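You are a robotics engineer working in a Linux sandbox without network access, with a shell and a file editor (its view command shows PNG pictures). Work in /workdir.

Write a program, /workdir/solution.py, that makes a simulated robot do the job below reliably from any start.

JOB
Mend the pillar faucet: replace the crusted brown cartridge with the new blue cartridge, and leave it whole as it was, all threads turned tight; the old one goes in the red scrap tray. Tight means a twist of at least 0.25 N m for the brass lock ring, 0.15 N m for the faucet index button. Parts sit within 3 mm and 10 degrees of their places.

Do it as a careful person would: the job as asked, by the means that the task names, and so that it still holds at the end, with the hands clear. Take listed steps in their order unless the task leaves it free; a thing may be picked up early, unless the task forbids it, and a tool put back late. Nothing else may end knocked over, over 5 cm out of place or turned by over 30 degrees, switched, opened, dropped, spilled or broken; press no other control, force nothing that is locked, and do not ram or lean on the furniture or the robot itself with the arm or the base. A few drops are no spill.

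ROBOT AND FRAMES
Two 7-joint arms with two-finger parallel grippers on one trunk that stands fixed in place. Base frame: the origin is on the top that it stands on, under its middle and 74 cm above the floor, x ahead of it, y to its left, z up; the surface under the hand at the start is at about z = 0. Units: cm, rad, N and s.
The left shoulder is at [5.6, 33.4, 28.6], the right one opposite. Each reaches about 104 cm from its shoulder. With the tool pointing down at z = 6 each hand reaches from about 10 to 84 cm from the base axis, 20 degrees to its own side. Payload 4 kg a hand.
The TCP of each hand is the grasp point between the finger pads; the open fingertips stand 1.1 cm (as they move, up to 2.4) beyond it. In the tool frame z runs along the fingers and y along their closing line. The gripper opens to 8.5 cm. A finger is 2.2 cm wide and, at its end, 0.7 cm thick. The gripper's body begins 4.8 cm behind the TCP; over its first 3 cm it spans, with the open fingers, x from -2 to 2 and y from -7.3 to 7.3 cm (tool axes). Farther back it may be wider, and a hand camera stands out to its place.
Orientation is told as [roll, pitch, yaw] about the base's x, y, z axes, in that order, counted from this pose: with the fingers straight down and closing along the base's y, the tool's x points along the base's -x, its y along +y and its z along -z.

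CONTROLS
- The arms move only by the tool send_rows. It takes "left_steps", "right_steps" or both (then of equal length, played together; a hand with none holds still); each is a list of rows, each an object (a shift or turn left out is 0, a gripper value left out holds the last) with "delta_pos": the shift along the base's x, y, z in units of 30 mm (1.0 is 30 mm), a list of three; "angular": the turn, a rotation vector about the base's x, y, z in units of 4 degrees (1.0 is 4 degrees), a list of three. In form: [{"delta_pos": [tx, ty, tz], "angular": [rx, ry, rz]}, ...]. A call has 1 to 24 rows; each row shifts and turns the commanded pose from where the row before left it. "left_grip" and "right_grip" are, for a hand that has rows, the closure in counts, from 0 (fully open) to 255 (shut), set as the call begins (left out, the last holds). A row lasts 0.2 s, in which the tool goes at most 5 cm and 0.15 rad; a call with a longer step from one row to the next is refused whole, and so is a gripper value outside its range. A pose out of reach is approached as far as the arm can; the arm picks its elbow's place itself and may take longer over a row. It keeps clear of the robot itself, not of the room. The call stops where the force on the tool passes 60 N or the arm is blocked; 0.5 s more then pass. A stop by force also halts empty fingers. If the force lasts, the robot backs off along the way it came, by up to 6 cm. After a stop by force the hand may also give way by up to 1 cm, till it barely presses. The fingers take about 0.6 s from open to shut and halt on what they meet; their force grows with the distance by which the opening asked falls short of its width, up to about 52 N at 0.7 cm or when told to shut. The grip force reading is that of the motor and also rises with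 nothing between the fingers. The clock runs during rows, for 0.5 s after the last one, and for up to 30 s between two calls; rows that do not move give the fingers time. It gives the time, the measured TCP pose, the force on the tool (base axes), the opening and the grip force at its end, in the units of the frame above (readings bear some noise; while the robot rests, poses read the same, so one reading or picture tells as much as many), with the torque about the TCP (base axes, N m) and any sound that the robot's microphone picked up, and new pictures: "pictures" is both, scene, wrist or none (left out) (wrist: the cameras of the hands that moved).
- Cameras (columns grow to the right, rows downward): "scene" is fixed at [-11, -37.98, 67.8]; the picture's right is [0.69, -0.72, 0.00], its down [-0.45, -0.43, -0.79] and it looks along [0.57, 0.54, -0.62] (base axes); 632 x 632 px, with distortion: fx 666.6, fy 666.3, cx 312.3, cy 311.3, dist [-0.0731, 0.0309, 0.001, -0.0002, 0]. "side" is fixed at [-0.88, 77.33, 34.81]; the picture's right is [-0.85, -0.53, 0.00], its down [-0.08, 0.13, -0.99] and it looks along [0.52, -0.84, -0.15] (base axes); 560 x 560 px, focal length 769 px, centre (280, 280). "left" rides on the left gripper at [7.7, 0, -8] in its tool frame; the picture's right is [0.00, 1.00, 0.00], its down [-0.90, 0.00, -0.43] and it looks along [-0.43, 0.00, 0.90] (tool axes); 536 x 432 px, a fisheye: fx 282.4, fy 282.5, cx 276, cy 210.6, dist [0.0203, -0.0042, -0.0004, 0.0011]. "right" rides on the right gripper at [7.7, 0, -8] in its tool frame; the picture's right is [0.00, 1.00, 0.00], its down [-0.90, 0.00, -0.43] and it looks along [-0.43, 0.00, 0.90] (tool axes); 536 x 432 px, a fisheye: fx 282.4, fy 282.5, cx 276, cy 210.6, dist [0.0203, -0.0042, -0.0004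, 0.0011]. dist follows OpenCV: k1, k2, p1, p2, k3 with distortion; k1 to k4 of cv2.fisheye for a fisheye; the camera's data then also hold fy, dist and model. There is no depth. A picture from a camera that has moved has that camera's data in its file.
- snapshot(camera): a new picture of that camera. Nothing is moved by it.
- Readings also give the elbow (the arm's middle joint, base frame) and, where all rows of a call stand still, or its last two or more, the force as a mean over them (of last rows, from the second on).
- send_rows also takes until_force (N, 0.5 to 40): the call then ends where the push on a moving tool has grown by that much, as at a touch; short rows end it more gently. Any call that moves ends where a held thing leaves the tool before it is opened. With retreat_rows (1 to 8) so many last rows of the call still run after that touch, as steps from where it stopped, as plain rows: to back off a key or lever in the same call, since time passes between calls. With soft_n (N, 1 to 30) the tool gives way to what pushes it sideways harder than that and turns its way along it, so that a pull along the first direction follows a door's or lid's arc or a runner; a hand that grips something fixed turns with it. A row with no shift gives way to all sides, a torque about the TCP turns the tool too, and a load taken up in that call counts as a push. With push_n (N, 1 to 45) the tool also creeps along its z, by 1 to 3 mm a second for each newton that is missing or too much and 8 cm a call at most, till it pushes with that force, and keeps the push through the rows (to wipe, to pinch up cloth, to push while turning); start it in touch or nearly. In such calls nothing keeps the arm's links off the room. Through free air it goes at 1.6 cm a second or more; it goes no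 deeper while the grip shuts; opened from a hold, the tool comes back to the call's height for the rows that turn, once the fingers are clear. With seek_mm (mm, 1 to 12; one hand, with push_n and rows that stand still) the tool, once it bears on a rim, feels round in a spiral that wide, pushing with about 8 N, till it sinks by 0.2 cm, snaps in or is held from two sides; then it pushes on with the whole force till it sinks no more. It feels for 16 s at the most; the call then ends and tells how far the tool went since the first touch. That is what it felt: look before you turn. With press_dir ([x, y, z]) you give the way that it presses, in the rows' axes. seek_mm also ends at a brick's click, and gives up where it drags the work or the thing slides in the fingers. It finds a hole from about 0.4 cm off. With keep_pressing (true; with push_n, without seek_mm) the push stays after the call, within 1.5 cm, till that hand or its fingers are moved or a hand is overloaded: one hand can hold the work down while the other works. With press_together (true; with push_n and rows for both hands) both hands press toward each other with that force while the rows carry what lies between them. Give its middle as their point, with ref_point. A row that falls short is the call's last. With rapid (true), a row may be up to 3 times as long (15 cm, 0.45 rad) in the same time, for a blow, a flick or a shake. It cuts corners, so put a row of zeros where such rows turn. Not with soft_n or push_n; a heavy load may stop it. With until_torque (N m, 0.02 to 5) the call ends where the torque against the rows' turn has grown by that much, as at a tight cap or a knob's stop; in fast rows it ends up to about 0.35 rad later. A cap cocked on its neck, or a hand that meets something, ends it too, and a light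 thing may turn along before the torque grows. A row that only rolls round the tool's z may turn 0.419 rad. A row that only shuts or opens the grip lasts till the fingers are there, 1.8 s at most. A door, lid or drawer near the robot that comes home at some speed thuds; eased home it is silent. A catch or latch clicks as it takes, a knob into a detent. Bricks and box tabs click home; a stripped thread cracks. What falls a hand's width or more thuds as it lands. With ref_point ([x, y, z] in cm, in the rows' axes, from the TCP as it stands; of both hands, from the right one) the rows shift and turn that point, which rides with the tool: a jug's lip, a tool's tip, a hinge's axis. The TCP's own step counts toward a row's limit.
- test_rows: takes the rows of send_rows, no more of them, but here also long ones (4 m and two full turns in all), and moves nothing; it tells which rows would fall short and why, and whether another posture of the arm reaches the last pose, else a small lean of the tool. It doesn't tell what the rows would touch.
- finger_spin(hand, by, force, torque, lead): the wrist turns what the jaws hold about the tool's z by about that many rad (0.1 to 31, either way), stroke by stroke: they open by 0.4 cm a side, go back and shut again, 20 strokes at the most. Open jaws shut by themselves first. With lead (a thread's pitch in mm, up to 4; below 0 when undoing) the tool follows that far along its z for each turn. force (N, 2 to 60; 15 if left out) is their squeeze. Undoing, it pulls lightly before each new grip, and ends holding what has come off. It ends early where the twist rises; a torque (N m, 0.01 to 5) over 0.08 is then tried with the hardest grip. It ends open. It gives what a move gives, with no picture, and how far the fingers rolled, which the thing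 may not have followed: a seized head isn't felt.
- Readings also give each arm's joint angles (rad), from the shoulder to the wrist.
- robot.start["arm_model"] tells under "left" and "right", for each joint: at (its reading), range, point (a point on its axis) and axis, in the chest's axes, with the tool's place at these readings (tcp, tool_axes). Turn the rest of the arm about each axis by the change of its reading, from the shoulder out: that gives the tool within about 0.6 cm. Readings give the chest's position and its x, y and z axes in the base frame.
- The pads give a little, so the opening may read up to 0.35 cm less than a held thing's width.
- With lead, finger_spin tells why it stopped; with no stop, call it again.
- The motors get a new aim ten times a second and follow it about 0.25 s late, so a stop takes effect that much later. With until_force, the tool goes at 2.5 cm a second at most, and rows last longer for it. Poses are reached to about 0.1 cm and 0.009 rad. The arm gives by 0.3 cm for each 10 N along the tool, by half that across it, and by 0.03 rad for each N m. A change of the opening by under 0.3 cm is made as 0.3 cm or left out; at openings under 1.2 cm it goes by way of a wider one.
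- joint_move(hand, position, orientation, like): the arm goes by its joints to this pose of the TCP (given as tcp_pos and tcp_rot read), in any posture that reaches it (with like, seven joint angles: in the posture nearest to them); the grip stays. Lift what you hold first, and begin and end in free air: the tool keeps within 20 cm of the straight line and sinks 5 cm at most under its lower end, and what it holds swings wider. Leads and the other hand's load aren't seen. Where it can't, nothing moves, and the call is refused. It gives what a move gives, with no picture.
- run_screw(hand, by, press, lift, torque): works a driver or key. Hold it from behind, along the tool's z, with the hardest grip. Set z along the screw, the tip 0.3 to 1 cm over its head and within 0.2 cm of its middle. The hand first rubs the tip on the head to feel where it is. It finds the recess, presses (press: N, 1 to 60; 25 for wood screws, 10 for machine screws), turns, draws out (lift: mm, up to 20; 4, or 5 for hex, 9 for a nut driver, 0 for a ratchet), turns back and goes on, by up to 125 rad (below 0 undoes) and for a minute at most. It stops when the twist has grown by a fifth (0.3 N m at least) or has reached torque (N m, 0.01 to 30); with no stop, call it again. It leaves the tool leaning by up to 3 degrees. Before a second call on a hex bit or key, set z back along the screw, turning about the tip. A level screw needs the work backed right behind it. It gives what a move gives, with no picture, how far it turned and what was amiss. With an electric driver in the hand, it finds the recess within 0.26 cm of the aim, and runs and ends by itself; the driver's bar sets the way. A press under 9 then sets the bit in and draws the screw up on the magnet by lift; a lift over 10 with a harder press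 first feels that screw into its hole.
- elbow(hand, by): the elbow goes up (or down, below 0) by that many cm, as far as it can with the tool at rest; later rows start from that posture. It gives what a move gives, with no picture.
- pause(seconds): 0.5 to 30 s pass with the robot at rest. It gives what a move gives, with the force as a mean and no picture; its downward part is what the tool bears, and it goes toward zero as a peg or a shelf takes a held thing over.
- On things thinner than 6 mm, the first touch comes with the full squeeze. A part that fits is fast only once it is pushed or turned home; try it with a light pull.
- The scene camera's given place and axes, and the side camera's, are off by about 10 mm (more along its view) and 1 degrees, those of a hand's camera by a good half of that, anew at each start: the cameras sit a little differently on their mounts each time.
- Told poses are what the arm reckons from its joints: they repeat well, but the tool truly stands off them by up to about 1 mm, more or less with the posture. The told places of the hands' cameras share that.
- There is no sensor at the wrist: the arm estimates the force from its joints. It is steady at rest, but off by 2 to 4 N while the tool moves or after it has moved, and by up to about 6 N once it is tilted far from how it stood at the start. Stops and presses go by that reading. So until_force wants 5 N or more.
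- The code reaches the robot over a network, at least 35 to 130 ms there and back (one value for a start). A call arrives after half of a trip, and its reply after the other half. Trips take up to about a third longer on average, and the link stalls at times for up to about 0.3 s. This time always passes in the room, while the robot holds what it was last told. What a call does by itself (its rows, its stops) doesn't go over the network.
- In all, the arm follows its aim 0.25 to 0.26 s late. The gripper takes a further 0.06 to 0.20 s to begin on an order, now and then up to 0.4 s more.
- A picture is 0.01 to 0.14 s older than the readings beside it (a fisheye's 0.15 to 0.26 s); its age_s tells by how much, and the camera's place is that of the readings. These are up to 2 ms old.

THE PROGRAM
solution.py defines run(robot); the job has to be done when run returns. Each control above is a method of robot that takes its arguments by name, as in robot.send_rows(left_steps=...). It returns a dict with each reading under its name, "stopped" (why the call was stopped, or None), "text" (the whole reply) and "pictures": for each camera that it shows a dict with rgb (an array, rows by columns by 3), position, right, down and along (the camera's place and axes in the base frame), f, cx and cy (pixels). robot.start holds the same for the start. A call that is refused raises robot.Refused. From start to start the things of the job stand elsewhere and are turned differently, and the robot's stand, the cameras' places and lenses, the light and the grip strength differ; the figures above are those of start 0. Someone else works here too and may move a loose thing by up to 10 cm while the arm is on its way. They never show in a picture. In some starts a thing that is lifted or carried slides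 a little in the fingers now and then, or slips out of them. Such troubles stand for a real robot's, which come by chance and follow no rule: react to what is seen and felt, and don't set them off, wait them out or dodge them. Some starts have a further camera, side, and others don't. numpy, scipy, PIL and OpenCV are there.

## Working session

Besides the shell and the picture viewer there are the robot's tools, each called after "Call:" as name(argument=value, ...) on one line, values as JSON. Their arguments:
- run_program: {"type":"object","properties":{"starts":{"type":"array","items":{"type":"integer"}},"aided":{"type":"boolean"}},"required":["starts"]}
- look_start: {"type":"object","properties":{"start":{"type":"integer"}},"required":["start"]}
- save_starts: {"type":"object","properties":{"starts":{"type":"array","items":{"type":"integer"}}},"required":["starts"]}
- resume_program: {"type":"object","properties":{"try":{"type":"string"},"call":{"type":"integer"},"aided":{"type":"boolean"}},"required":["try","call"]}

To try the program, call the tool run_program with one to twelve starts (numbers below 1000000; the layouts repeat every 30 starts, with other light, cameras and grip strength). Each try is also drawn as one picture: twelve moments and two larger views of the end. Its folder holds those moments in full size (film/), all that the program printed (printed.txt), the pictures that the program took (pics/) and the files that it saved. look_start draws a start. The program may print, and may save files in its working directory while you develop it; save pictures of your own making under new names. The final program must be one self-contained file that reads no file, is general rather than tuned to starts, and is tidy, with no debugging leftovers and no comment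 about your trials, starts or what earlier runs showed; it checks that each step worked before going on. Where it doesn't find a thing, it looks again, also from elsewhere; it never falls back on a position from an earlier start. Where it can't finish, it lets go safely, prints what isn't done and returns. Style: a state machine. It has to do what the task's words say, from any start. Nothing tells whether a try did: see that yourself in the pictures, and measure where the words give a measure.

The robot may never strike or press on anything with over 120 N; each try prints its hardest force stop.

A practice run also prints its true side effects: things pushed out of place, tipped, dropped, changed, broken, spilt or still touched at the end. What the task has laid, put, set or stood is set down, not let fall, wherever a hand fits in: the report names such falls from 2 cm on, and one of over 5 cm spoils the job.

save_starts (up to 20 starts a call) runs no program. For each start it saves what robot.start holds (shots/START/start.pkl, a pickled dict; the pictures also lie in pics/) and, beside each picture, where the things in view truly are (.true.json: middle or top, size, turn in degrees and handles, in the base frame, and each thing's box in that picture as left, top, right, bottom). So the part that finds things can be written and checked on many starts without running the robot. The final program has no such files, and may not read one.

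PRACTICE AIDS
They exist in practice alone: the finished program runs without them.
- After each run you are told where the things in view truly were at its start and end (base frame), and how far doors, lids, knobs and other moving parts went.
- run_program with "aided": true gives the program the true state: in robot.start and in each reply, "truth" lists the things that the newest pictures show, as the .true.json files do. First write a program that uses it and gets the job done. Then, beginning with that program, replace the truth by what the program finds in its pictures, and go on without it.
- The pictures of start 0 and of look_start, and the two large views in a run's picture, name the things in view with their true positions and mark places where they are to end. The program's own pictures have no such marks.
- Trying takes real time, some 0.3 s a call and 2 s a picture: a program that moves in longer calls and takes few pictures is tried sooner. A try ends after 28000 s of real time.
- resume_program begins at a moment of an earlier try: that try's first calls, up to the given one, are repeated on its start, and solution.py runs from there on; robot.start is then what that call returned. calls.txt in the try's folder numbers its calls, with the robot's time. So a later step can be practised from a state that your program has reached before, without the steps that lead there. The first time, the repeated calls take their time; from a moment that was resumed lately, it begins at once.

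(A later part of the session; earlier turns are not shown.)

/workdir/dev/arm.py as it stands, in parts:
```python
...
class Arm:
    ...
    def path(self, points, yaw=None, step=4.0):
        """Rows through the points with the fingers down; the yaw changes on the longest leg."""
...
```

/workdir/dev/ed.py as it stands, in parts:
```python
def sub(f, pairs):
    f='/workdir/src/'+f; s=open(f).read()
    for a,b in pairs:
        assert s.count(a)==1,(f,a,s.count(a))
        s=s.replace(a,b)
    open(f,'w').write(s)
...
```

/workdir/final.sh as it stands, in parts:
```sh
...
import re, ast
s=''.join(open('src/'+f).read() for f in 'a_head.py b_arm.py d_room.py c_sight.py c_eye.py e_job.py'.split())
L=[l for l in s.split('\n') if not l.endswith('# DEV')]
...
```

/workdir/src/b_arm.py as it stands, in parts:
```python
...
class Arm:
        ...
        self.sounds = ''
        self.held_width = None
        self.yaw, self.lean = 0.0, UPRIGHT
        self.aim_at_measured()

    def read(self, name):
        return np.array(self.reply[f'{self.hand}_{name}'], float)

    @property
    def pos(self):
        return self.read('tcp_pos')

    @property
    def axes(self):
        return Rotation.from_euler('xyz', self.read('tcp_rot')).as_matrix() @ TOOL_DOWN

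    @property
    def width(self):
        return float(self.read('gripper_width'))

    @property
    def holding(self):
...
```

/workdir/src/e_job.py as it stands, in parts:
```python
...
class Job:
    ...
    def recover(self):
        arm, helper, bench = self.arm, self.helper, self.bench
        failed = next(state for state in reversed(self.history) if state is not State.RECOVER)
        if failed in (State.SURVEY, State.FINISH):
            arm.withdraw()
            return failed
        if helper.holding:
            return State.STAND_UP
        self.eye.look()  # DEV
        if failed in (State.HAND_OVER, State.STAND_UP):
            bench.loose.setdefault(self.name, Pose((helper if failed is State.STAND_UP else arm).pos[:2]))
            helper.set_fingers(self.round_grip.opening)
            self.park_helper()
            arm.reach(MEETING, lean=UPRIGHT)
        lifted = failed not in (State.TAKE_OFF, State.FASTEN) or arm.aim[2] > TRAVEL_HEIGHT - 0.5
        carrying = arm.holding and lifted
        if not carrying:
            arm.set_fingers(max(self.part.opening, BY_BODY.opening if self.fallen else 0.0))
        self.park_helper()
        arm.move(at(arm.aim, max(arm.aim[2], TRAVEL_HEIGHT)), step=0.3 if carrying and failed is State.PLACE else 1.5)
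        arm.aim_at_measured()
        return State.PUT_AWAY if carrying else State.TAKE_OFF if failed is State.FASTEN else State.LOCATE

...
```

View /workdir/v/f121.png

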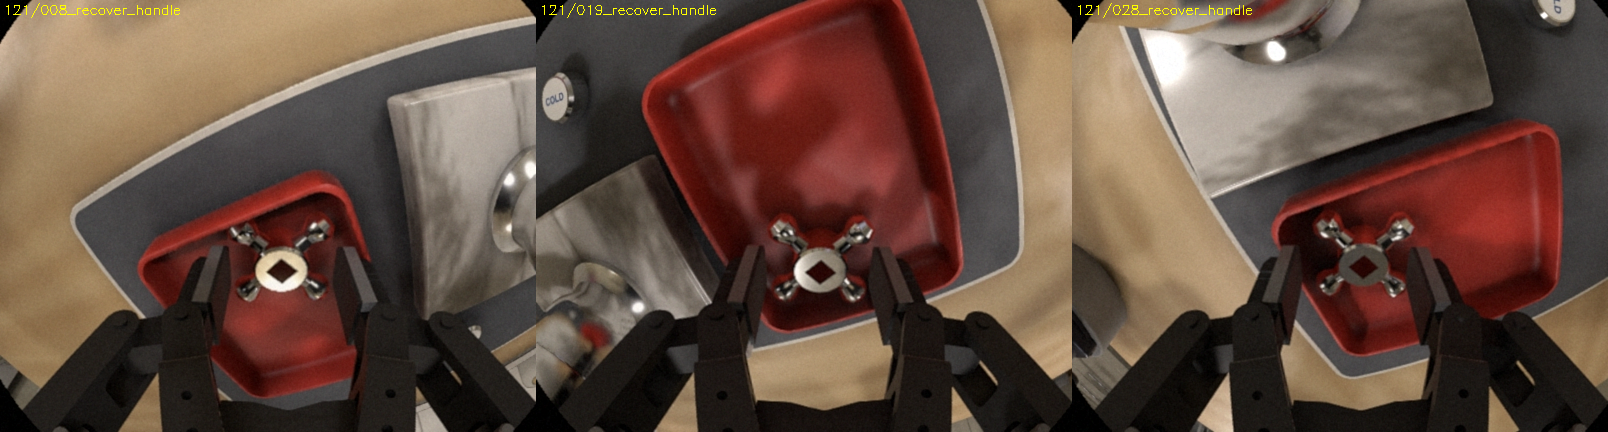

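```bash
cd /workdir && awk '/   narrow/{c++} c==1||c==2||c==7' runs/060_start121/my_log.txt | grep -v "find \|look \|agree\|height" | sed 's/rot=\[[^]]*\] //; s/ Tz=[^ ]*//; s/ j7.*//' | awk '/   narrow/{p=1} /== locate|== put_away/{p=0} p' | cut -c1-150
```

```text
   narrow [ 0. -0.] -0.37 0.0 0.15
[260.9] r n=2 d=[-0.01 -0.03 0.0] w=0.15 o=4.71: p=[25.94 -3.97 19.54] F=[0.6 -1.0 1.2] w=4.64 gf=0.0
[266.3] r n=24 d=[-0.0 0.0 -12.0] w=0.00 o=None: p=[25.93 -3.94 7.5] F=[0.3 -1.4 1.3] w=4.64 gf=0.0
[267.1] r n=1 d=[-0.0 0.0 -0.5] w=0.00 o=None: p=[25.97 -3.92 7.03] F=[0.4 -2.0 1.1] w=4.64 gf=0.0
[268.3] r n=3 d=[0.0 0.0 0.0] w=0.00 o=None: p=[25.95 -3.97 7.0] F=[0.5 -2.2 0.8] w=4.64 gf=0.0
   seen handle [26.06 -3.95] -155.7
[269.3] r n=1 d=[0.0 0.06 0.0] w=0.00 o=None: p=[25.95 -3.97 7.0] F=[0.7 -2.0 0.8] w=4.64 gf=0.0
[270.9] r n=5 d=[0.0 0.0 -2.05] w=0.00 o=None: p=[26.0 -3.95 4.96] F=[0.8 -2.6 1.2] w=4.64 gf=0.1
[272.3] r n=4 d=[0.0 0.0 -1.2] w=0.00 o=None: p=[26.02 -3.89 4.73] F=[0.1 -2.5 2.4] w=4.64 gf=0.1
     | stopped in row 4 (right hand): the force on the tool changed by as much as was asked; the commanded pose now lies on the row's line, as far alo
!! PICK handle the fingers do not get round the cross handle
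== recover_handle
[273.6] r n=3 d=[0.0 0.0 0.0] w=0.00 o=None: p=[26.02 -3.88 4.73] F=[0.3 -2.4 2.5] w=4.64 gf=0.3
[274.7] r n=1 d=[0.0 0.0 0.0] w=0.00 o=6.5: p=[25.94 -3.98 4.63] F=[0.1 -2.6 0.1] w=6.45 gf=0.1
[277.3] r n=10 d=[0.0 0.0 14.77] w=0.00 o=None: p=[25.94 -3.97 19.53] F=[0.4 -1.4 0.2] w=6.45 gf=0.1
   narrow [-0.  0.] -3.49 0.0 0.1
[336.9] r n=18 d=[-0.0 0.0 -0.0] w=-2.44 o=4.71: p=[26.05 -3.47 19.56] F=[-0.8 -1.8 0.5] w=4.64 gf=0.0
[342.3] r n=24 d=[-0.0 0.0 -12.0] w=-0.00 o=None: p=[26.09 -3.49 7.53] F=[0.0 -1.2 1.5] w=4.64 gf=0.1
[343.1] r n=1 d=[-0.0 0.0 -0.5] w=0.00 o=None: p=[26.07 -3.44 6.98] F=[0.2 -1.6 1.9] w=4.64 gf=0.1
[344.4] r n=3 d=[0.0 0.0 0.0] w=0.00 o=None: p=[26.09 -3.43 7.02] F=[0.4 -1.7 2.0] w=4.64 gf=0.1
   seen handle [26.12 -3.3 ] -156.5
[345.3] r n=1 d=[0.05 0.05 0.0] w=-0.00 o=None: p=[26.09 -3.44 7.01] F=[0.3 -1.7 1.8] w=4.64 gf=0.0
[346.9] r n=5 d=[0.0 0.0 -2.05] w=-0.00 o=None: p=[26.08 -3.44 4.98] F=[0.4 -1.3 1.2] w=4.64 gf=0.1
[348.0] r n=2 d=[0.03 0.1 -0.02] w=-0.00 o=None: p=[26.18 -3.32 4.91] F=[0.6 -1.4 1.0] w=4.64 gf=0.0
[349.3] r n=4 d=[0.0 0.0 -1.2] w=-0.00 o=None: p=[26.2 -3.28 4.73] F=[-0.4 -0.9 2.4] w=4.64 gf=0.1
     | stopped in row 4 (right hand): the force on the tool changed by as much as was asked; the commanded pose now lies on the row's line, as far alo
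!! PICK handle the fingers do not get round the cross handle
== recover_handle
[350.5] r n=3 d=[0.0 0.0 0.0] w=0.00 o=None: p=[26.19 -3.29 4.74] F=[0.2 -1.0 2.9] w=4.64 gf=0.2
[351.7] r n=1 d=[0.0 0.0 0.0] w=0.00 o=6.5: p=[26.18 -3.31 4.71] F=[0.0 -1.3 0.8] w=6.45 gf=0.0
[354.3] r n=10 d=[0.0 0.0 14.77] w=-0.00 o=None: p=[26.19 -3.35 19.47] F=[-0.1 -1.9 -2.0] w=6.45 gf=0.2
   narrow [ 0. -0.] -0.47 0.0 -1.84
[659.6] r n=4 d=[6.13 13.51 0.0] w=-0.00 o=None: p=[32.26 12.02 19.44] F=[1.1 -3.2 0.5] w=6.45 gf=0.0
[660.7] r n=2 d=[0.0 0.0 0.0] w=0.58 o=None: p=[32.3 12.05 19.46] F=[0.7 -1.6 0.3] w=6.45 gf=0.2
[662.5] r elbow: p=[32.29 12.01 19.47] F=[0.6 -1.4 0.4] w=6.45 gf=0.0
[664.1] r n=4 d=[-6.13 -13.55 0.03] w=-0.00 o=4.71: p=[26.06 -1.56 19.47] F=[1.3 -2.1 1.2] w=4.64 gf=0.1
[669.5] r n=24 d=[-0.0 -0.0 -12.0] w=-0.00 o=None: p=[26.1 -1.58 7.48] F=[0.6 -1.7 1.4] w=4.64 gf=0.1
[670.3] r n=1 d=[-0.0 -0.0 -0.5] w=0.00 o=None: p=[26.11 -1.59 7.06] F=[0.1 -1.6 1.2] w=4.64 gf=0.1
[671.5] r n=3 d=[0.0 0.0 0.0] w=0.00 o=None: p=[26.11 -1.57 7.07] F=[0.1 -1.5 1.2] w=4.64 gf=0.0
   seen handle [26.14 -1.55] -162.9
[672.5] r n=1 d=[-0.02 -0.0 0.0] w=-0.00 o=None: p=[26.11 -1.58 7.07] F=[0.2 -1.7 1.4] w=4.64 gf=0.1
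[674.1] r n=5 d=[0.0 0.0 -2.05] w=-0.00 o=None: p=[26.09 -1.62 4.94] F=[0.7 -1.8 0.6] w=4.64 gf=0.0
[675.2] r n=2 d=[0.03 0.05 0.01] w=0.01 o=None: p=[26.14 -1.52 4.93] F=[0.4 -2.1 0.6] w=4.64 gf=0.0
[676.6] r n=4 d=[0.0 0.0 -1.2] w=0.00 o=None: p=[26.14 -1.51 3.83] F=[0.7 -3.8 2.1] w=4.64 gf=0.1
[678.1] r n=1 d=[0.0 0.0 0.0] w=0.00 o=0.0: p=[26.17 -1.43 3.89] F=[1.1 -2.5 3.6] w=3.84 gf=40.3
[679.3] r n=3 d=[0.0 0.0 3.0] w=0.00 o=None: p=[26.15 -1.55 6.84] F=[0.3 -0.9 -0.2] w=3.84 gf=39.7
```

```bash
cd /workdir && python3 - <<'E'
import sys; sys.path.insert(0,'dev')
from ed import *
sub('b_arm.py',[('''    @property
    def push(self):''','''    @property
    def squeezing(self):
        return self.holding or self.read('grip_force') > 8.0

    @property
    def push(self):''')])
sub('e_job.py',[("""        if not carrying:
            arm.set_fingers""","""        if arm.squeezing and not carrying:
            arm.set_fingers""")])
E
./final.sh; for s in 126 124; do echo "## $s"; awk '/== place_button/{p=1} p' runs/053_start$s/my_log.txt | grep -v "find \|look \|n=3 d=\[0.0 0.0 0.0\] w=0.00 o=None" | sed 's/p=\[[^ ]* [^ ]* /z=/; s/rot=\[[^ ]* [^ ]* /yaw=/; s/ j7.*//; s/F=\[[^ ]* [^ ]* /Fz=/' | cut -c1-125 | tail -52 | head -46; done | head -60
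```

```text
used once: ['__add__', '__neg__', 'fasten', 'finish', 'give_up', 'hand_over', 'locate', 'pick', 'pick_fallen', 'put_away', 'recover', 'stand_up', 'survey', 'take_off']
undefined: ['refusal']
1523 lines, longest 128 over 130: 0
## 126
[1098.2] r n=10 d=[0.0 0.0 0.0] w=4.00 o=None: z=17.08] yaw=-0.101] Fz=0.2] Tz=0.08 w=3.65 gf=0.0
[1099.2] r n=1 d=[0.0 0.0 0.0] w=0.00 o=2.1999999999999997: z=17.09] yaw=-0.101] Fz=0.1] Tz=0.06 w=2.55 gf=17.1
[1103.2] r n=10 d=[0.0 0.0 -0.1] w=-4.00 o=None: z=17.04] yaw=2.169] Fz=1.2] Tz=-0.04 w=2.55 gf=20.8
[1105.3] r n=1 d=[0.0 0.0 0.0] w=0.00 o=3.65: z=17.05] yaw=2.178] Fz=-0.1] Tz=0.08 w=3.65 gf=0.0
[1109.4] r n=10 d=[0.0 0.0 0.0] w=4.00 o=None: z=17.01] yaw=-0.105] Fz=-0.8] Tz=0.04 w=3.65 gf=0.1
[1110.3] r n=1 d=[0.0 0.0 0.0] w=0.00 o=2.1999999999999997: z=17.02] yaw=-0.105] Fz=-0.6] Tz=0.04 w=2.55 gf=17.1
[1114.2] r n=10 d=[0.0 0.0 -0.1] w=-4.00 o=None: z=16.92] yaw=2.175] Fz=0.5] Tz=0.06 w=2.55 gf=20.8
[1116.8] r n=1 d=[0.0 0.0 0.0] w=0.00 o=3.65: z=16.95] yaw=2.178] Fz=0.3] Tz=0.04 w=3.65 gf=0.1
[1120.2] r n=10 d=[0.0 0.0 0.0] w=4.00 o=None: z=16.85] yaw=-0.103] Fz=0.8] Tz=0.05 w=3.65 gf=0.2
[1121.2] r n=1 d=[0.0 0.0 0.0] w=0.00 o=2.1999999999999997: z=16.88] yaw=-0.101] Fz=1.6] Tz=-0.09 w=2.55 gf=17.1
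[1124.6] r n=10 d=[0.0 0.0 -0.1] w=-4.00 o=None: z=16.84] yaw=2.177] Fz=0.2] Tz=-0.1 w=2.55 gf=18.4
[1125.8] r n=1 d=[0.0 0.0 0.0] w=0.00 o=3.65: z=16.83] yaw=2.181] Fz=-0.2] Tz=0.09 w=3.57 gf=0.0
[1129.2] r n=10 d=[0.0 0.0 0.0] w=4.00 o=None: z=16.79] yaw=-0.101] Fz=-1.6] Tz=0.05 w=3.57 gf=0.0
[1130.2] r n=1 d=[0.0 0.0 0.0] w=0.00 o=2.1999999999999997: z=16.82] yaw=-0.101] Fz=-1.8] Tz=-0.09 w=2.55 gf=17.2
[1134.0] r n=10 d=[0.0 0.0 -0.1] w=-4.00 o=None: z=16.74] yaw=2.173] Fz=0.0] Tz=-0.04 w=2.55 gf=21.1
[1135.0] r n=1 d=[0.0 0.0 0.0] w=0.00 o=3.65: z=16.73] yaw=2.181] Fz=-0.3] Tz=-0.06 w=3.65 gf=0.1
[1138.5] r n=10 d=[0.0 0.0 0.0] w=4.00 o=None: z=16.73] yaw=-0.101] Fz=0.5] Tz=0.06 w=3.65 gf=0.1
[1139.5] r n=1 d=[0.0 0.0 0.0] w=0.00 o=2.1999999999999997: z=16.7] yaw=-0.101] Fz=0.0] Tz=0.02 w=2.55 gf=17.4
[1143.3] r n=10 d=[0.0 0.0 -0.1] w=-4.00 o=None: z=16.63] yaw=2.18] Fz=-0.4] Tz=-0.05 w=2.55 gf=21.5
[1144.3] r n=1 d=[0.0 0.0 0.0] w=0.00 o=3.65: z=16.62] yaw=2.178] Fz=-0.8] Tz=0.03 w=3.65 gf=0.0
[1147.8] r n=10 d=[0.0 0.0 0.0] w=4.00 o=None: z=16.6] yaw=-0.097] Fz=0.5] Tz=0.09 w=3.65 gf=0.2
[1148.9] r n=1 d=[0.0 0.0 0.0] w=0.00 o=2.1999999999999997: z=16.59] yaw=-0.097] Fz=0.7] Tz=0.07 w=2.55 gf=17.2
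[1149.7] r n=1 d=[0.0 0.0 -0.0] w=-0.18 o=None: z=16.59] yaw=-0.284] Fz=0.4] Tz=0.15 w=2.55 gf=16.9
[1150.6] r n=1 d=[0.0 0.0 0.0] w=0.00 o=3.65: z=16.58] yaw=-0.284] Fz=-0.1] Tz=0.16 w=3.61 gf=0.0
[1151.8] r n=2 d=[0.0 0.0 0.0] w=-0.82 o=None: z=16.58] yaw=-1.108] Fz=-0.6] Tz=-0.01 w=3.61 gf=0.0
[1152.9] r n=1 d=[0.0 0.0 0.0] w=0.00 o=0.0: z=16.6] yaw=-1.106] Fz=-0.9] Tz=0.12 w=2.51 gf=43.3
[1159.4] r n=24 d=[0.0 0.0 -0.04] w=-1.68 o=None: z=16.57] yaw=-2.777] Fz=0.4] Tz=0.06 w=2.51 gf=43.6
[1160.4] r n=4 d=[0.0 0.0 -0.01] w=-0.28 o=None: z=16.57] yaw=-2.839] Fz=0.7] Tz=-0.19 w=2.55 gf=43.7
     | stopped in row 3 (right hand): the torque grew by the amount asked; the commanded pose is now the measured one
[1161.6] r n=3 d=[0.0 0.0 0.0] w=-0.00 o=None: z=16.57] yaw=-2.838] Fz=-0.6] Tz=0.01 w=2.55 gf=43.5
[1162.8] r n=3 d=[0.0 0.0 0.0] w=-0.04 o=None: z=16.57] yaw=-2.866] Fz=-0.2] Tz=0.26 w=2.55 gf=43.9
[1163.9] r n=3 d=[0.0 0.0 0.0] w=-0.04 o=None: z=16.57] yaw=-2.908] Fz=1.2] Tz=0.37 w=2.55 gf=43.9
[1165.1] r n=3 d=[0.0 0.0 0.0] w=-0.04 o=None: z=16.57] yaw=-2.953] Fz=0.1] Tz=0.13 w=2.47 gf=43.9
[1166.2] r n=3 d=[0.0 0.0 0.0] w=-0.04 o=None: z=16.57] yaw=-2.99] Fz=0.4] Tz=0.22 w=2.47 gf=43.6
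[1167.4] r n=3 d=[0.0 0.0 0.0] w=-0.04 o=None: z=16.57] yaw=-3.025] Fz=0.1] Tz=0.33 w=2.47 gf=43.8
[1168.5] r n=3 d=[0.0 0.0 0.0] w=-0.04 o=None: z=16.57] yaw=-3.063] Fz=-0.4] Tz=0.34 w=2.47 gf=43.4
[1169.7] r n=3 d=[0.0 0.0 0.0] w=-0.04 o=None: z=16.57] yaw=-3.105] Fz=-0.1] Tz=0.33 w=2.47 gf=44.1
[1170.9] r n=3 d=[0.0 0.0 0.0] w=-0.04 o=None: z=16.56] yaw=3.138] Fz=-0.4] Tz=0.49 w=2.47 gf=44.3
[1172.0] r n=1 d=[0.0 0.0 0.0] w=0.00 o=3.65: z=16.56] yaw=3.128] Fz=0.0] Tz=0.07 w=3.65 gf=0.1
   twist button 0.43
[1174.1] r n=1 d=[0.0 0.0 0.0] w=0.00 o=4.4: z=16.56] yaw=3.128] Fz=0.1] Tz=0.07 w=4.37 gf=0.0
[1175.1] r n=2 d=[0.0 0.0 2.39] w=-0.00 o=None: z=19.02] yaw=3.128] Fz=-0.3] Tz=0.01 w=4.37 gf=0.1
[1176.2] r n=1 d=[0.0 0.0 0.0] w=0.00 o=1.4: z=19.01] yaw=3.128] Fz=-0.3] Tz=0.02 w=1.37 gf=0.2
[1179.7] r n=19 d=[0.0 0.0 -2.2] w=-0.00 o=None: z=17.61] yaw=3.128] Fz=2.1] Tz=0.04 w=1.37 gf=0.1
     | stopped in row 14 (right hand): the force on the tool changed by as much as was asked; the commanded pose now lies on 
   proud button 0.15
## 124
[1359.9] r n=8 d=[0.0 0.0 -0.07] w=-2.88 o=None: z=17.02] yaw=2.18] Fz=-3.1] Tz=0.11 w=2.59 gf=22.4
[1360.9] r n=1 d=[0.0 0.0 0.0] w=0.00 o=3.65: z=17.03] yaw=2.18] Fz=-2.3] Tz=0.11 w=3.6 gf=0.1
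[1364.3] r n=10 d=[0.0 0.0 0.0] w=4.00 o=None: z=16.97] yaw=-0.103] Fz=-1.4] Tz=0.23 w=3.6 gf=0.0
[1365.4] r n=1 d=[0.0 0.0 0.0] w=0.00 o=2.1999999999999997: z=17.01] yaw=-0.098] Fz=-2.7] Tz=0.22 w=2.59 gf=20.7
[1368.8] r n=10 d=[0.0 0.0 -0.1] w=-4.00 o=None: z=16.87] yaw=2.171] Fz=-1.6] Tz=0.15 w=2.59 gf=20.2
[1370.2] r n=1 d=[0.0 0.0 0.0] w=0.00 o=3.65: z=16.89] yaw=2.171] Fz=-1.7] Tz=0.08 w=3.6 gf=0.1
[1374.4] r n=10 d=[0.0 0.0 0.0] w=4.00 o=None: z=16.83] yaw=-0.105] Fz=-2.1] Tz=0.09 w=3.6 gf=0.0
[1375.6] r n=1 d=[0.0 0.0 0.0] w=0.00 o=2.1999999999999997: z=16.84] yaw=-0.103] Fz=-2.4] Tz=0.1 w=2.56 gf=20.7
[1379.1] r n=10 d=[0.0 0.0 -0.1] w=-4.00 o=None: z=16.74] yaw=2.169] Fz=-2.8] Tz=0.07 w=2.56 gf=20.0
[1381.7] r n=1 d=[0.0 0.0 0.0] w=0.00 o=3.65: z=16.72] yaw=2.177] Fz=-1.1] Tz=0.09 w=3.6 gf=0.0
[1385.8] r n=10 d=[0.0 0.0 0.0] w=4.00 o=None: z=16.69] yaw=-0.107] Fz=-1.8] Tz=0.04 w=3.6 gf=0.0
[1387.8] r n=1 d=[0.0 0.0 0.0] w=0.00 o=2.1999999999999997: z=16.72] yaw=-0.107] Fz=-1.9] Tz=-0.01 w=2.56 gf=16.5
```

```bash
cd /workdir && ./final.sh; cp solution.py dev/final_061.py; rm -rf dev/src_061; cp -r src dev/src_061; python3 -c "import solution; print('ok')"; tail -5 solution.py
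```

```text
used once: ['__add__', '__neg__', 'fasten', 'finish', 'give_up', 'hand_over', 'locate', 'pick', 'pick_fallen', 'put_away', 'recover', 'stand_up', 'survey', 'take_off']
undefined: ['refusal']
1523 lines, longest 128 over 130: 0
ok
        print(f'Stopped because {self.trouble}. Not done: {", ".join(undone) or "move the hand away"}.')


def run(robot):
    Job(robot).run()
```

Call:
run_program(starts=[149,150,151,152,153,154,155,156,157,158,159,160])

```text
start 149: the program ran to its end; ended at 882 s after 492 calls; force stops 0; side effects: none; picture: runs/061_start149/film.png
truly, at the start (base frame, cm): pillar faucet on its stone block middle [36.0, 13.2, 5.4], turned -89.0 degrees; new blue cartridge middle [22.3, 29.2, 4.8], turned -87.0 degrees; cross handle middle [36.0, 11.2, 12.8], turned -89.0 degrees; faucet bell shroud middle [36.0, 11.2, 10.3], turned -89.0 degrees; faucet index button middle [36.0, 11.2, 14.4], turned -89.0 degrees; red scrap tray top [29.4, -6.0, 1.2], turned -92.0 degrees; red scrap tray middle [29.4, -6.0, 2.0], turned -92.0 degrees; faucet leaflet middle [61.0, 12.4, 13.3], turned -93.0 degrees; grey work board middle [33.6, 10.9, 0.4], turned -92.0 degrees; left sliding door middle [80.0, 17.0, 29.5], slid to 51.9 (shut 0.0, open 51.9)
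truly, at the end (base frame, cm): pillar faucet on its stone block middle [36.0, 13.1, 5.4], turned -89.0 degrees; new blue cartridge middle [36.1, 11.1, 10.7], turned -90.0 degrees; cross handle middle [36.0, 11.1, 12.8], turned -90.0 degrees; faucet bell shroud middle [36.0, 11.1, 10.3], turned -90.0 degrees; faucet index button middle [36.0, 11.1, 14.4], turned -87.0 degrees; crusted brown cartridge middle [29.3, -5.9, 5.2], turned -105.0 degrees; red scrap tray top [29.4, -6.0, 1.2], turned -93.0 degrees; grey work board middle [33.7, 10.8, 0.4], turned -93.0 degrees; faucet leaflet middle [61.0, 12.4, 13.3], turned -93.0 degrees; red scrap tray middle [29.4, -6.0, 2.0], turned -93.0 degrees; left sliding door middle [80.0, 17.0, 29.5], slid to 51.9 (shut 0.0, open 51.9)
truly, parts that move: left sliding door slides from 0 (shut) to 519 (open) mm: 519 at the start, 519 to 519 on the way, 519 at the end

start 150: the program ran to its end; ended at 894 s after 495 calls; force stops 0; side effects: none; picture: runs/061_start150/film.png
truly, at the start (base frame, cm): pillar faucet on its stone block middle [38.1, 8.5, 5.4], turned -96.0 degrees; new blue cartridge middle [26.8, 4.0, 4.8], turned -164.0 degrees; cross handle middle [37.9, 6.5, 12.8], turned -96.0 degrees; faucet bell shroud middle [37.9, 6.5, 10.3], turned -96.0 degrees; faucet index button middle [37.9, 6.5, 14.4], turned -96.0 degrees; red scrap tray top [30.6, -9.4, 1.2], turned -90.0 degrees; red scrap tray middle [30.6, -9.4, 2.0], turned -90.0 degrees; faucet leaflet middle [61.1, 4.4, 13.3], turned -92.0 degrees; grey work board middle [34.2, 7.6, 0.4], turned -90.0 degrees; left sliding door middle [80.0, 7.0, 29.5], slid to 51.9 (shut 0.0, open 51.9)
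truly, at the end (base frame, cm): pillar faucet on its stone block middle [38.3, 8.5, 5.4], turned -95.0 degrees; new blue cartridge middle [38.2, 6.6, 10.7], turned -95.0 degrees; cross handle middle [38.2, 6.6, 12.8], turned -94.0 degrees; faucet bell shroud middle [38.1, 6.5, 10.3], turned -93.0 degrees; faucet index button middle [38.1, 6.5, 14.4], turned -95.0 degrees; crusted brown cartridge middle [30.7, -9.4, 5.2], turned -111.0 degrees; red scrap tray top [30.8, -9.4, 1.2], turned -90.0 degrees; grey work board middle [34.3, 7.6, 0.4], turned -90.0 degrees; faucet leaflet middle [61.1, 4.4, 13.3], turned -92.0 degrees; red scrap tray middle [30.8, -9.4, 2.0], turned -90.0 degrees; left sliding door middle [80.0, 7.0, 29.5], slid to 51.9 (shut 0.0, open 51.9)
truly, parts that move: left sliding door slides from 0 (shut) to 519 (open) mm: 519 at the start, 519 to 519 on the way, 519 at the end

start 151: the program ran to its end; ended at 901 s after 508 calls; force stops 0; side effects: none; picture: runs/061_start151/film.png
truly, at the start (base frame, cm): pillar faucet on its stone block middle [27.2, 10.9, 5.4], turned -92.0 degrees; new blue cartridge middle [22.6, 31.0, 4.8], turned 138.0 degrees; cross handle middle [27.2, 8.9, 12.8], turned -92.0 degrees; faucet bell shroud middle [27.2, 8.9, 10.3], turned -92.0 degrees; faucet index button middle [27.2, 8.9, 14.4], turned -92.0 degrees; red scrap tray top [29.5, -5.1, 1.2], turned -87.0 degrees; red scrap tray middle [29.5, -5.1, 2.0], turned -87.0 degrees; faucet leaflet middle [61.5, 2.4, 13.3], turned -89.0 degrees; left sliding door middle [80.0, 17.0, 29.5], slid to 51.9 (shut 0.0, open 51.9); grey work board middle [32.0, 12.1, 0.4], turned -87.0 degrees
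truly, at the end (base frame, cm): pillar faucet on its stone block middle [27.2, 10.9, 5.4], turned -93.0 degrees; new blue cartridge middle [27.1, 8.9, 10.7], turned -93.0 degrees; cross handle middle [27.1, 8.9, 12.8], turned -93.0 degrees; faucet bell shroud middle [27.1, 8.9, 10.3], turned -93.0 degrees; faucet index button middle [27.1, 8.9, 14.4], turned -93.0 degrees; crusted brown cartridge middle [29.4, -4.9, 5.2], turned -108.0 degrees; red scrap tray top [29.5, -5.0, 1.2], turned -87.0 degrees; grey work board middle [32.0, 12.2, 0.4], turned -87.0 degrees; red scrap tray middle [29.5, -5.0, 2.0], turned -87.0 degrees; faucet leaflet middle [61.5, 2.4, 13.3], turned -89.0 degrees
truly, parts that move: left sliding door slides from 0 (shut) to 519 (open) mm: 519 at the start, 519 to 519 on the way, 519 at the end

start 152: the program ran to its end; ended at 909 s after 506 calls; force stops 0; side effects: none; picture: runs/061_start152/film.png
truly, at the start (base frame, cm): pillar faucet on its stone block middle [32.8, 9.3, 5.4], turned -84.0 degrees; new blue cartridge middle [25.9, 29.3, 4.8], turned 68.0 degrees; cross handle middle [33.0, 7.3, 12.8], turned -84.0 degrees; faucet bell shroud middle [33.0, 7.3, 10.3], turned -84.0 degrees; faucet index button middle [33.0, 7.3, 14.4], turned -84.0 degrees; red scrap tray top [26.0, -7.5, 1.2], turned -97.0 degrees; red scrap tray middle [26.0, -7.5, 2.0], turned -97.0 degrees; left sliding door middle [80.0, 17.0, 29.5], slid to 51.9 (shut 0.0, open 51.9); faucet leaflet middle [61.4, 9.3, 13.3], turned -89.0 degrees; grey work board middle [31.6, 8.9, 0.4], turned -97.0 degrees
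truly, at the end (base frame, cm): pillar faucet on its stone block middle [32.8, 9.4, 5.4], turned -84.0 degrees; new blue cartridge middle [33.1, 7.5, 10.7], turned -84.0 degrees; cross handle middle [33.1, 7.5, 12.8], turned -84.0 degrees; faucet bell shroud middle [33.0, 7.4, 10.3], turned -84.0 degrees; faucet index button middle [33.0, 7.4, 14.4], turned -88.0 degrees; crusted brown cartridge middle [26.0, -7.4, 5.2], turned -100.0 degrees; red scrap tray top [26.0, -7.4, 1.2], turned -97.0 degrees; grey work board middle [31.7, 9.0, 0.4], turned -97.0 degrees; red scrap tray middle [26.0, -7.4, 2.0], turned -97.0 degrees; faucet leaflet middle [61.4, 9.3, 13.3], turned -89.0 degrees
truly, parts that move: left sliding door slides from 0 (shut) to 519 (open) mm: 519 at the start, 519 to 519 on the way, 519 at the end

start 153: the program ran to its end; ended at 887 s after 478 calls; force stops 0; side effects: none; picture: runs/061_start153/film.png
truly, at the start (base frame, cm): pillar faucet on its stone block middle [32.9, 11.3, 5.4], turned -115.0 degrees; new blue cartridge middle [23.4, 26.8, 4.8], turned 47.0 degrees; cross handle middle [32.0, 9.5, 12.8], turned -115.0 degrees; faucet bell shroud middle [32.0, 9.5, 10.3], turned -115.0 degrees; faucet index button middle [32.0, 9.5, 14.4], turned -115.0 degrees; red scrap tray top [26.5, -4.9, 1.2], turned -95.0 degrees; faucet leaflet middle [61.2, 15.4, 13.3], turned -88.0 degrees; red scrap tray middle [26.5, -4.9, 2.0], turned -95.0 degrees; grey work board middle [31.5, 11.8, 0.4], turned -95.0 degrees; left sliding door middle [80.0, 17.0, 29.5], slid to 51.9 (shut 0.0, open 51.9)
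truly, at the end (base frame, cm): pillar faucet on its stone block middle [32.9, 11.3, 5.4], turned -115.0 degrees; new blue cartridge middle [32.0, 9.6, 10.7], turned -115.0 degrees; cross handle middle [32.0, 9.5, 12.8], turned -115.0 degrees; faucet bell shroud middle [32.1, 9.5, 10.3], turned -116.0 degrees; faucet index button middle [32.1, 9.5, 14.4], turned -116.0 degrees; crusted brown cartridge middle [26.4, -4.8, 5.2], turned -131.0 degrees; red scrap tray top [26.6, -4.8, 1.2], turned -95.0 degrees; grey work board middle [31.5, 11.8, 0.4], turned -95.0 degrees; red scrap tray middle [26.6, -4.8, 2.0], turned -95.0 degrees; faucet leaflet middle [61.2, 15.4, 13.3], turned -88.0 degrees
truly, parts that move: left sliding door slides from 0 (shut) to 519 (open) mm: 519 at the start, 519 to 519 on the way, 519 at the end

start 154: the program ran to its end; ended at 841 s after 459 calls; force stops 0; side effects: none; picture: runs/061_start154/film.png
truly, at the start (base frame, cm): pillar faucet on its stone block middle [29.7, 9.6, 5.4], turned -79.0 degrees; new blue cartridge middle [18.6, 23.0, 4.8], turned -77.0 degrees; cross handle middle [30.1, 7.7, 12.8], turned -79.0 degrees; faucet bell shroud middle [30.1, 7.7, 10.3], turned -79.0 degrees; faucet index button middle [30.1, 7.7, 14.4], turned -79.0 degrees; red scrap tray top [24.7, -8.0, 1.2], turned -88.0 degrees; faucet leaflet middle [54.7, 8.3, 13.3], turned -89.0 degrees; red scrap tray middle [24.7, -8.0, 2.0], turned -88.0 degrees; left sliding door middle [75.0, 22.0, 29.5], slid to 51.9 (shut 0.0, open 51.9); grey work board middle [27.7, 9.1, 0.4], turned -88.0 degrees
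truly, at the end (base frame, cm): pillar faucet on its stone block middle [29.8, 9.7, 5.4], turned -79.0 degrees; new blue cartridge middle [30.2, 7.8, 10.7], turned -79.0 degrees; cross handle middle [30.2, 7.8, 12.8], turned -79.0 degrees; faucet bell shroud middle [30.2, 7.7, 10.3], turned -79.0 degrees; faucet index button middle [30.2, 7.7, 14.4], turned -76.0 degrees; crusted brown cartridge middle [24.7, -7.9, 5.2], turned -95.0 degrees; red scrap tray top [24.8, -7.9, 1.2], turned -88.0 degrees; grey work board middle [27.8, 9.2, 0.4], turned -88.0 degrees; faucet leaflet middle [54.7, 8.3, 13.3], turned -89.0 degrees; red scrap tray middle [24.8, -7.9, 2.0], turned -88.0 degrees
truly, parts that move: left sliding door slides from 0 (shut) to 519 (open) mm: 519 at the start, 519 to 519 on the way, 519 at the end

start 155: the program ran to its end; ended at 914 s after 513 calls; force stops 0; side effects: none; picture: runs/061_start155/film.png
truly, at the start (base frame, cm): pillar faucet on its stone block middle [32.4, 7.9, 5.4], turned -69.0 degrees; new blue cartridge middle [24.4, 25.2, 4.8], turned 178.0 degrees; cross handle middle [33.1, 6.1, 12.8], turned -69.0 degrees; faucet bell shroud middle [33.1, 6.1, 10.3], turned -69.0 degrees; faucet index button middle [33.1, 6.1, 14.4], turned -69.0 degrees; red scrap tray top [28.2, -9.2, 1.2], turned -93.0 degrees; faucet leaflet middle [58.8, 14.6, 13.3], turned -89.0 degrees; grey work board middle [32.4, 7.6, 0.4], turned -93.0 degrees; red scrap tray middle [28.2, -9.2, 2.0], turned -93.0 degrees; left sliding door middle [80.0, 17.0, 29.5], slid to 51.9 (shut 0.0, open 51.9)
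truly, at the end (base frame, cm): pillar faucet on its stone block middle [32.4, 7.8, 5.4], turned -70.0 degrees; new blue cartridge middle [33.0, 5.9, 10.7], turned -70.0 degrees; cross handle middle [33.0, 6.0, 12.8], turned -70.0 degrees; faucet bell shroud middle [33.0, 5.9, 10.3], turned -70.0 degrees; faucet index button middle [33.0, 5.9, 14.4], turned -68.0 degrees; crusted brown cartridge middle [28.3, -9.1, 5.2], turned -84.0 degrees; red scrap tray top [28.2, -9.2, 1.2], turned -93.0 degrees; grey work board middle [32.5, 7.6, 0.4], turned -93.0 degrees; red scrap tray middle [28.2, -9.2, 2.0], turned -93.0 degrees; faucet leaflet middle [58.8, 14.6, 13.3], turned -89.0 degrees
truly, parts that move: left sliding door slides from 0 (shut) to 519 (open) mm: 519 at the start, 519 to 519 on the way, 519 at the end

start 156: the program ran to its end; ended at 903 s after 489 calls; force stops 0; side effects: none; picture: runs/061_start156/film.png
truly, at the start (base frame, cm): pillar faucet on its stone block middle [31.4, 12.3, 5.4], turned -92.0 degrees; new blue cartridge middle [23.6, 29.7, 4.8], turned 70.0 degrees; cross handle middle [31.4, 10.3, 12.8], turned -92.0 degrees; faucet bell shroud middle [31.4, 10.3, 10.3], turned -92.0 degrees; faucet index button middle [31.4, 10.3, 14.4], turned -92.0 degrees; red scrap tray top [30.0, -6.6, 1.2], turned -85.0 degrees; red scrap tray middle [30.0, -6.6, 2.0], turned -85.0 degrees; faucet leaflet middle [60.9, 16.6, 13.3], turned -93.0 degrees; grey work board middle [32.0, 10.6, 0.4], turned -85.0 degrees; left sliding door middle [80.0, 17.0, 29.5], slid to 51.9 (shut 0.0, open 51.9)
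truly, at the end (base frame, cm): pillar faucet on its stone block middle [31.5, 12.4, 5.4], turned -92.0 degrees; new blue cartridge middle [31.5, 10.4, 10.7], turned -92.0 degrees; cross handle middle [31.5, 10.4, 12.8], turned -91.0 degrees; faucet bell shroud middle [31.5, 10.4, 10.3], turned -92.0 degrees; faucet index button middle [31.5, 10.4, 14.4], turned -90.0 degrees; crusted brown cartridge middle [29.9, -6.3, 5.2], turned -107.0 degrees; red scrap tray top [30.1, -6.6, 1.2], turned -85.0 degrees; grey work board middle [32.0, 10.7, 0.4], turned -85.0 degrees; red scrap tray middle [30.1, -6.6, 2.0], turned -85.0 degrees; faucet leaflet middle [60.9, 16.6, 13.3], turned -93.0 degrees
truly, parts that move: left sliding door slides from 0 (shut) to 519 (open) mm: 519 at the start, 519 to 519 on the way, 519 at the end

start 157: the program ran to its end; ended at 870 s after 487 calls; force stops 0; side effects: none; picture: runs/061_start157/film.png
truly, at the start (base frame, cm): pillar faucet on its stone block middle [29.0, 7.3, 5.4], turned -86.0 degrees; new blue cartridge middle [19.3, 5.5, 4.8], turned 176.0 degrees; cross handle middle [29.2, 5.3, 12.8], turned -86.0 degrees; faucet bell shroud middle [29.2, 5.3, 10.3], turned -86.0 degrees; faucet index button middle [29.2, 5.3, 14.4], turned -86.0 degrees; red scrap tray top [26.2, -12.3, 1.2], turned -88.0 degrees; faucet leaflet middle [56.3, 16.5, 13.3], turned -90.0 degrees; red scrap tray middle [26.2, -12.3, 2.0], turned -88.0 degrees; grey work board middle [29.0, 4.8, 0.4], turned -88.0 degrees; left sliding door middle [75.0, 17.0, 29.5], slid to 51.9 (shut 0.0, open 51.9)
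truly, at the end (base frame, cm): pillar faucet on its stone block middle [29.0, 7.2, 5.4], turned -87.0 degrees; new blue cartridge middle [29.1, 5.2, 10.7], turned -87.0 degrees; cross handle middle [29.1, 5.2, 12.8], turned -87.0 degrees; faucet bell shroud middle [29.1, 5.2, 10.3], turned -87.0 degrees; faucet index button middle [29.1, 5.2, 14.4], turned -87.0 degrees; crusted brown cartridge middle [26.3, -12.3, 5.2], turned -102.0 degrees; red scrap tray top [26.2, -12.3, 1.2], turned -88.0 degrees; grey work board middle [29.0, 4.8, 0.4], turned -88.0 degrees; red scrap tray middle [26.2, -12.3, 2.0], turned -88.0 degrees; faucet leaflet middle [56.3, 16.5, 13.3], turned -90.0 degrees
truly, parts that move: left sliding door slides from 0 (shut) to 519 (open) mm: 519 at the start, 519 to 519 on the way, 519 at the end

start 158: the program ran to its end; ended at 858 s after 480 calls; force stops 0; side effects: none; picture: runs/061_start158/film.png
truly, at the start (base frame, cm): pillar faucet on its stone block middle [31.2, 15.7, 5.4], turned -111.0 degrees; new blue cartridge middle [16.3, 22.9, 4.8], turned -153.0 degrees; cross handle middle [30.4, 13.8, 12.8], turned -111.0 degrees; faucet bell shroud middle [30.4, 13.8, 10.3], turned -111.0 degrees; faucet index button middle [30.4, 13.8, 14.4], turned -111.0 degrees; red scrap tray top [25.4, -2.2, 1.2], turned -89.0 degrees; faucet leaflet middle [54.5, 12.2, 13.3], turned -88.0 degrees; left sliding door middle [75.0, 17.0, 29.5], slid to 51.9 (shut 0.0, open 51.9); red scrap tray middle [25.4, -2.2, 2.0], turned -89.0 degrees
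truly, at the end (base frame, cm): pillar faucet on its stone block middle [31.2, 15.8, 5.4], turned -111.0 degrees; new blue cartridge middle [30.5, 13.9, 10.7], turned -112.0 degrees; cross handle middle [30.5, 13.9, 12.8], turned -112.0 degrees; faucet bell shroud middle [30.5, 13.9, 10.3], turned -112.0 degrees; faucet index button middle [30.5, 13.9, 14.4], turned -114.0 degrees; crusted brown cartridge middle [25.3, -2.0, 5.2], turned -127.0 degrees; red scrap tray top [25.5, -2.1, 1.2], turned -89.0 degrees; grey work board middle [28.8, 15.0, 0.4], turned -89.0 degrees; faucet leaflet middle [54.5, 12.2, 13.3], turned -88.0 degrees; red scrap tray middle [25.5, -2.1, 2.0], turned -89.0 degrees; left sliding door middle [75.0, 17.0, 29.5], slid to 51.9 (shut 0.0, open 51.9)
truly, parts that move: left sliding door slides from 0 (shut) to 519 (open) mm: 519 at the start, 519 to 519 on the way, 519 at the end

start 159: the program ran to its end; ended at 1028 s after 568 calls; force stops 0; side effects: none; picture: runs/061_start159/film.png
truly, at the start (base frame, cm): pillar faucet on its stone block middle [31.7, 9.2, 5.4], turned -82.0 degrees; new blue cartridge middle [23.3, 27.1, 4.8], turned 20.0 degrees; cross handle middle [32.0, 7.2, 12.8], turned -82.0 degrees; faucet bell shroud middle [32.0, 7.2, 10.3], turned -82.0 degrees; faucet index button middle [32.0, 7.2, 14.4], turned -82.0 degrees; red scrap tray top [29.8, -6.7, 1.2], turned -88.0 degrees; red scrap tray middle [29.8, -6.7, 2.0], turned -88.0 degrees; grey work board middle [32.6, 10.5, 0.4], turned -88.0 degrees; faucet leaflet middle [59.5, 26.3, 13.3], turned -89.0 degrees
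truly, at the end (base frame, cm): pillar faucet on its stone block middle [31.6, 9.2, 5.4], turned -83.0 degrees; new blue cartridge middle [31.9, 7.3, 10.7], turned -83.0 degrees; cross handle middle [31.9, 7.2, 12.8], turned -83.0 degrees; faucet bell shroud middle [31.9, 7.2, 10.3], turned -83.0 degrees; faucet index button middle [31.9, 7.2, 14.4], turned -81.0 degrees; crusted brown cartridge middle [29.8, -6.5, 5.2], turned -99.0 degrees; red scrap tray top [29.8, -6.6, 1.2], turned -88.0 degrees; grey work board middle [32.6, 10.6, 0.4], turned -88.0 degrees; red scrap tray middle [29.8, -6.6, 2.0], turned -88.0 degrees; faucet leaflet middle [59.5, 26.3, 13.3], turned -89.0 degrees
truly, parts that move: left sliding door slides from 0 (shut) to 519 (open) mm: 519 at the start, 519 to 519 on the way, 519 at the end

start 160: the program ran to its end; ended at 935 s after 520 calls; force stops 0; side effects: none; picture: runs/061_start160/film.png
truly, at the start (base frame, cm): pillar faucet on its stone block middle [36.0, 12.0, 5.4], turned -81.0 degrees; new blue cartridge middle [20.7, 7.1, 4.8], turned -138.0 degrees; cross handle middle [36.3, 10.0, 12.8], turned -81.0 degrees; faucet bell shroud middle [36.3, 10.0, 10.3], turned -81.0 degrees; faucet index button middle [36.3, 10.0, 14.4], turned -81.0 degrees; red scrap tray top [30.0, -7.6, 1.2], turned -86.0 degrees; red scrap tray middle [30.0, -7.6, 2.0], turned -86.0 degrees; faucet leaflet middle [60.5, 5.7, 13.3], turned -90.0 degrees; grey work board middle [32.3, 9.6, 0.4], turned -86.0 degrees; left sliding door middle [80.0, 17.0, 29.5], slid to 51.9 (shut 0.0, open 51.9)
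truly, at the end (base frame, cm): pillar faucet on its stone block middle [36.0, 12.1, 5.4], turned -82.0 degrees; new blue cartridge middle [36.4, 10.1, 10.7], turned -82.0 degrees; cross handle middle [36.3, 10.1, 12.8], turned -82.0 degrees; faucet bell shroud middle [36.3, 10.1, 10.3], turned -78.0 degrees; faucet index button middle [36.3, 10.1, 14.4], turned -82.0 degrees; crusted brown cartridge middle [29.9, -7.4, 5.2], turned -97.0 degrees; red scrap tray top [30.0, -7.5, 1.2], turned -86.0 degrees; grey work board middle [32.3, 9.7, 0.4], turned -86.0 degrees; faucet leaflet middle [60.5, 5.7, 13.3], turned -90.0 degrees; red scrap tray middle [30.0, -7.5, 2.0], turned -86.0 degrees; left sliding door middle [80.0, 17.0, 29.5], slid to 51.9 (shut 0.0, open 51.9)
truly, parts that move: left sliding door slides from 0 (shut) to 519 (open) mm: 519 at the start, 519 to 519 on the way, 519 at the end
```

```bash
cd /workdir; cmp solution.py runs/061_start149/solution.py && cmp solution.py dev/final_061.py && echo same; grep -n -i "DEV\|LOG(\|truth\|pickle\|open(\|trial\|start [0-9]" solution.py; for s in $(seq 149 160); do d=runs/061_start$s; echo "$s printed=$(wc -c < $d/printed.txt) snapshots=$(grep -c snapshot $d/calls.txt) pics=$(ls $d/pics/*.png | wc -l)"; done; ls runs/061_start159/film | head -20; sed -n 1,25p dev/un.py; cat dev/pp.py
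```

```text
same
149 printed=0 snapshots=40 pics=44
150 printed=0 snapshots=46 pics=50
151 printed=0 snapshots=40 pics=44
152 printed=0 snapshots=40 pics=44
153 printed=0 snapshots=40 pics=44
154 printed=0 snapshots=39 pics=43
155 printed=0 snapshots=40 pics=44
156 printed=0 snapshots=40 pics=44
157 printed=0 snapshots=40 pics=44
158 printed=0 snapshots=39 pics=43
159 printed=0 snapshots=59 pics=63
160 printed=0 snapshots=52 pics=56
00_0s.png
01_34s.png
02_73s.png
03_108s.png
04_155s.png
05_229s.png
06_359s.png
07_500s.png
08_652s.png
09_765s.png
10_898s.png
11_1028s.png
from env import *
import env, json
from PIL import Image
def pic(f):
    d=json.load(open(f[:-4]+'.json')); d['rgb']=np.array(Image.open(f).convert('RGB')); d['file']=f; return d
def pics(r): return sorted(glob.glob(r+'/pics/*_right.png'))[1:]
def survey(r):
    eye=Eye(None); ds=[pic(f) for f in pics(r)[:5]]
    views=[View(d,eye.mount,eye.grey) for d in ds]
    f=find_whole_faucet(views[0],np.array([29.,8.]))
    b=Bench(); b.faucet=eye.calibrate(views,f); b.board=MARKS['board'].find(views[0],0.0,Pose(f.xy,math.pi/2),22.)
    b.tray=MARKS['tray'].find(views[0],BOARD_TOP,Pose(views[0].place[:2]),30.)
    return eye,b,ds,views
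import sys,cv2,numpy as np
out,cols,h=sys.argv[1],int(sys.argv[2]),int(sys.argv[3]); ims=[]
for f in sys.argv[4:]:
    im=cv2.imread(f); im=cv2.resize(im,(round(im.shape[1]*h/im.shape[0]),h),interpolation=cv2.INTER_AREA); cv2.putText(im,f.split('/')[-1][:-4],(3,14),0,0.45,(0,255,255),1); ims.append(im)
w=max(i.shape[1] for i in ims); W=np.zeros((h*((len(ims)+cols-1)//cols),w*cols,3),np.uint8)
for k,i in enumerate(ims): W[h*(k//cols):h*(k//cols)+h,w*(k%cols):w*(k%cols)+i.shape[1]]=i
cv2.imwrite(out,W)
```

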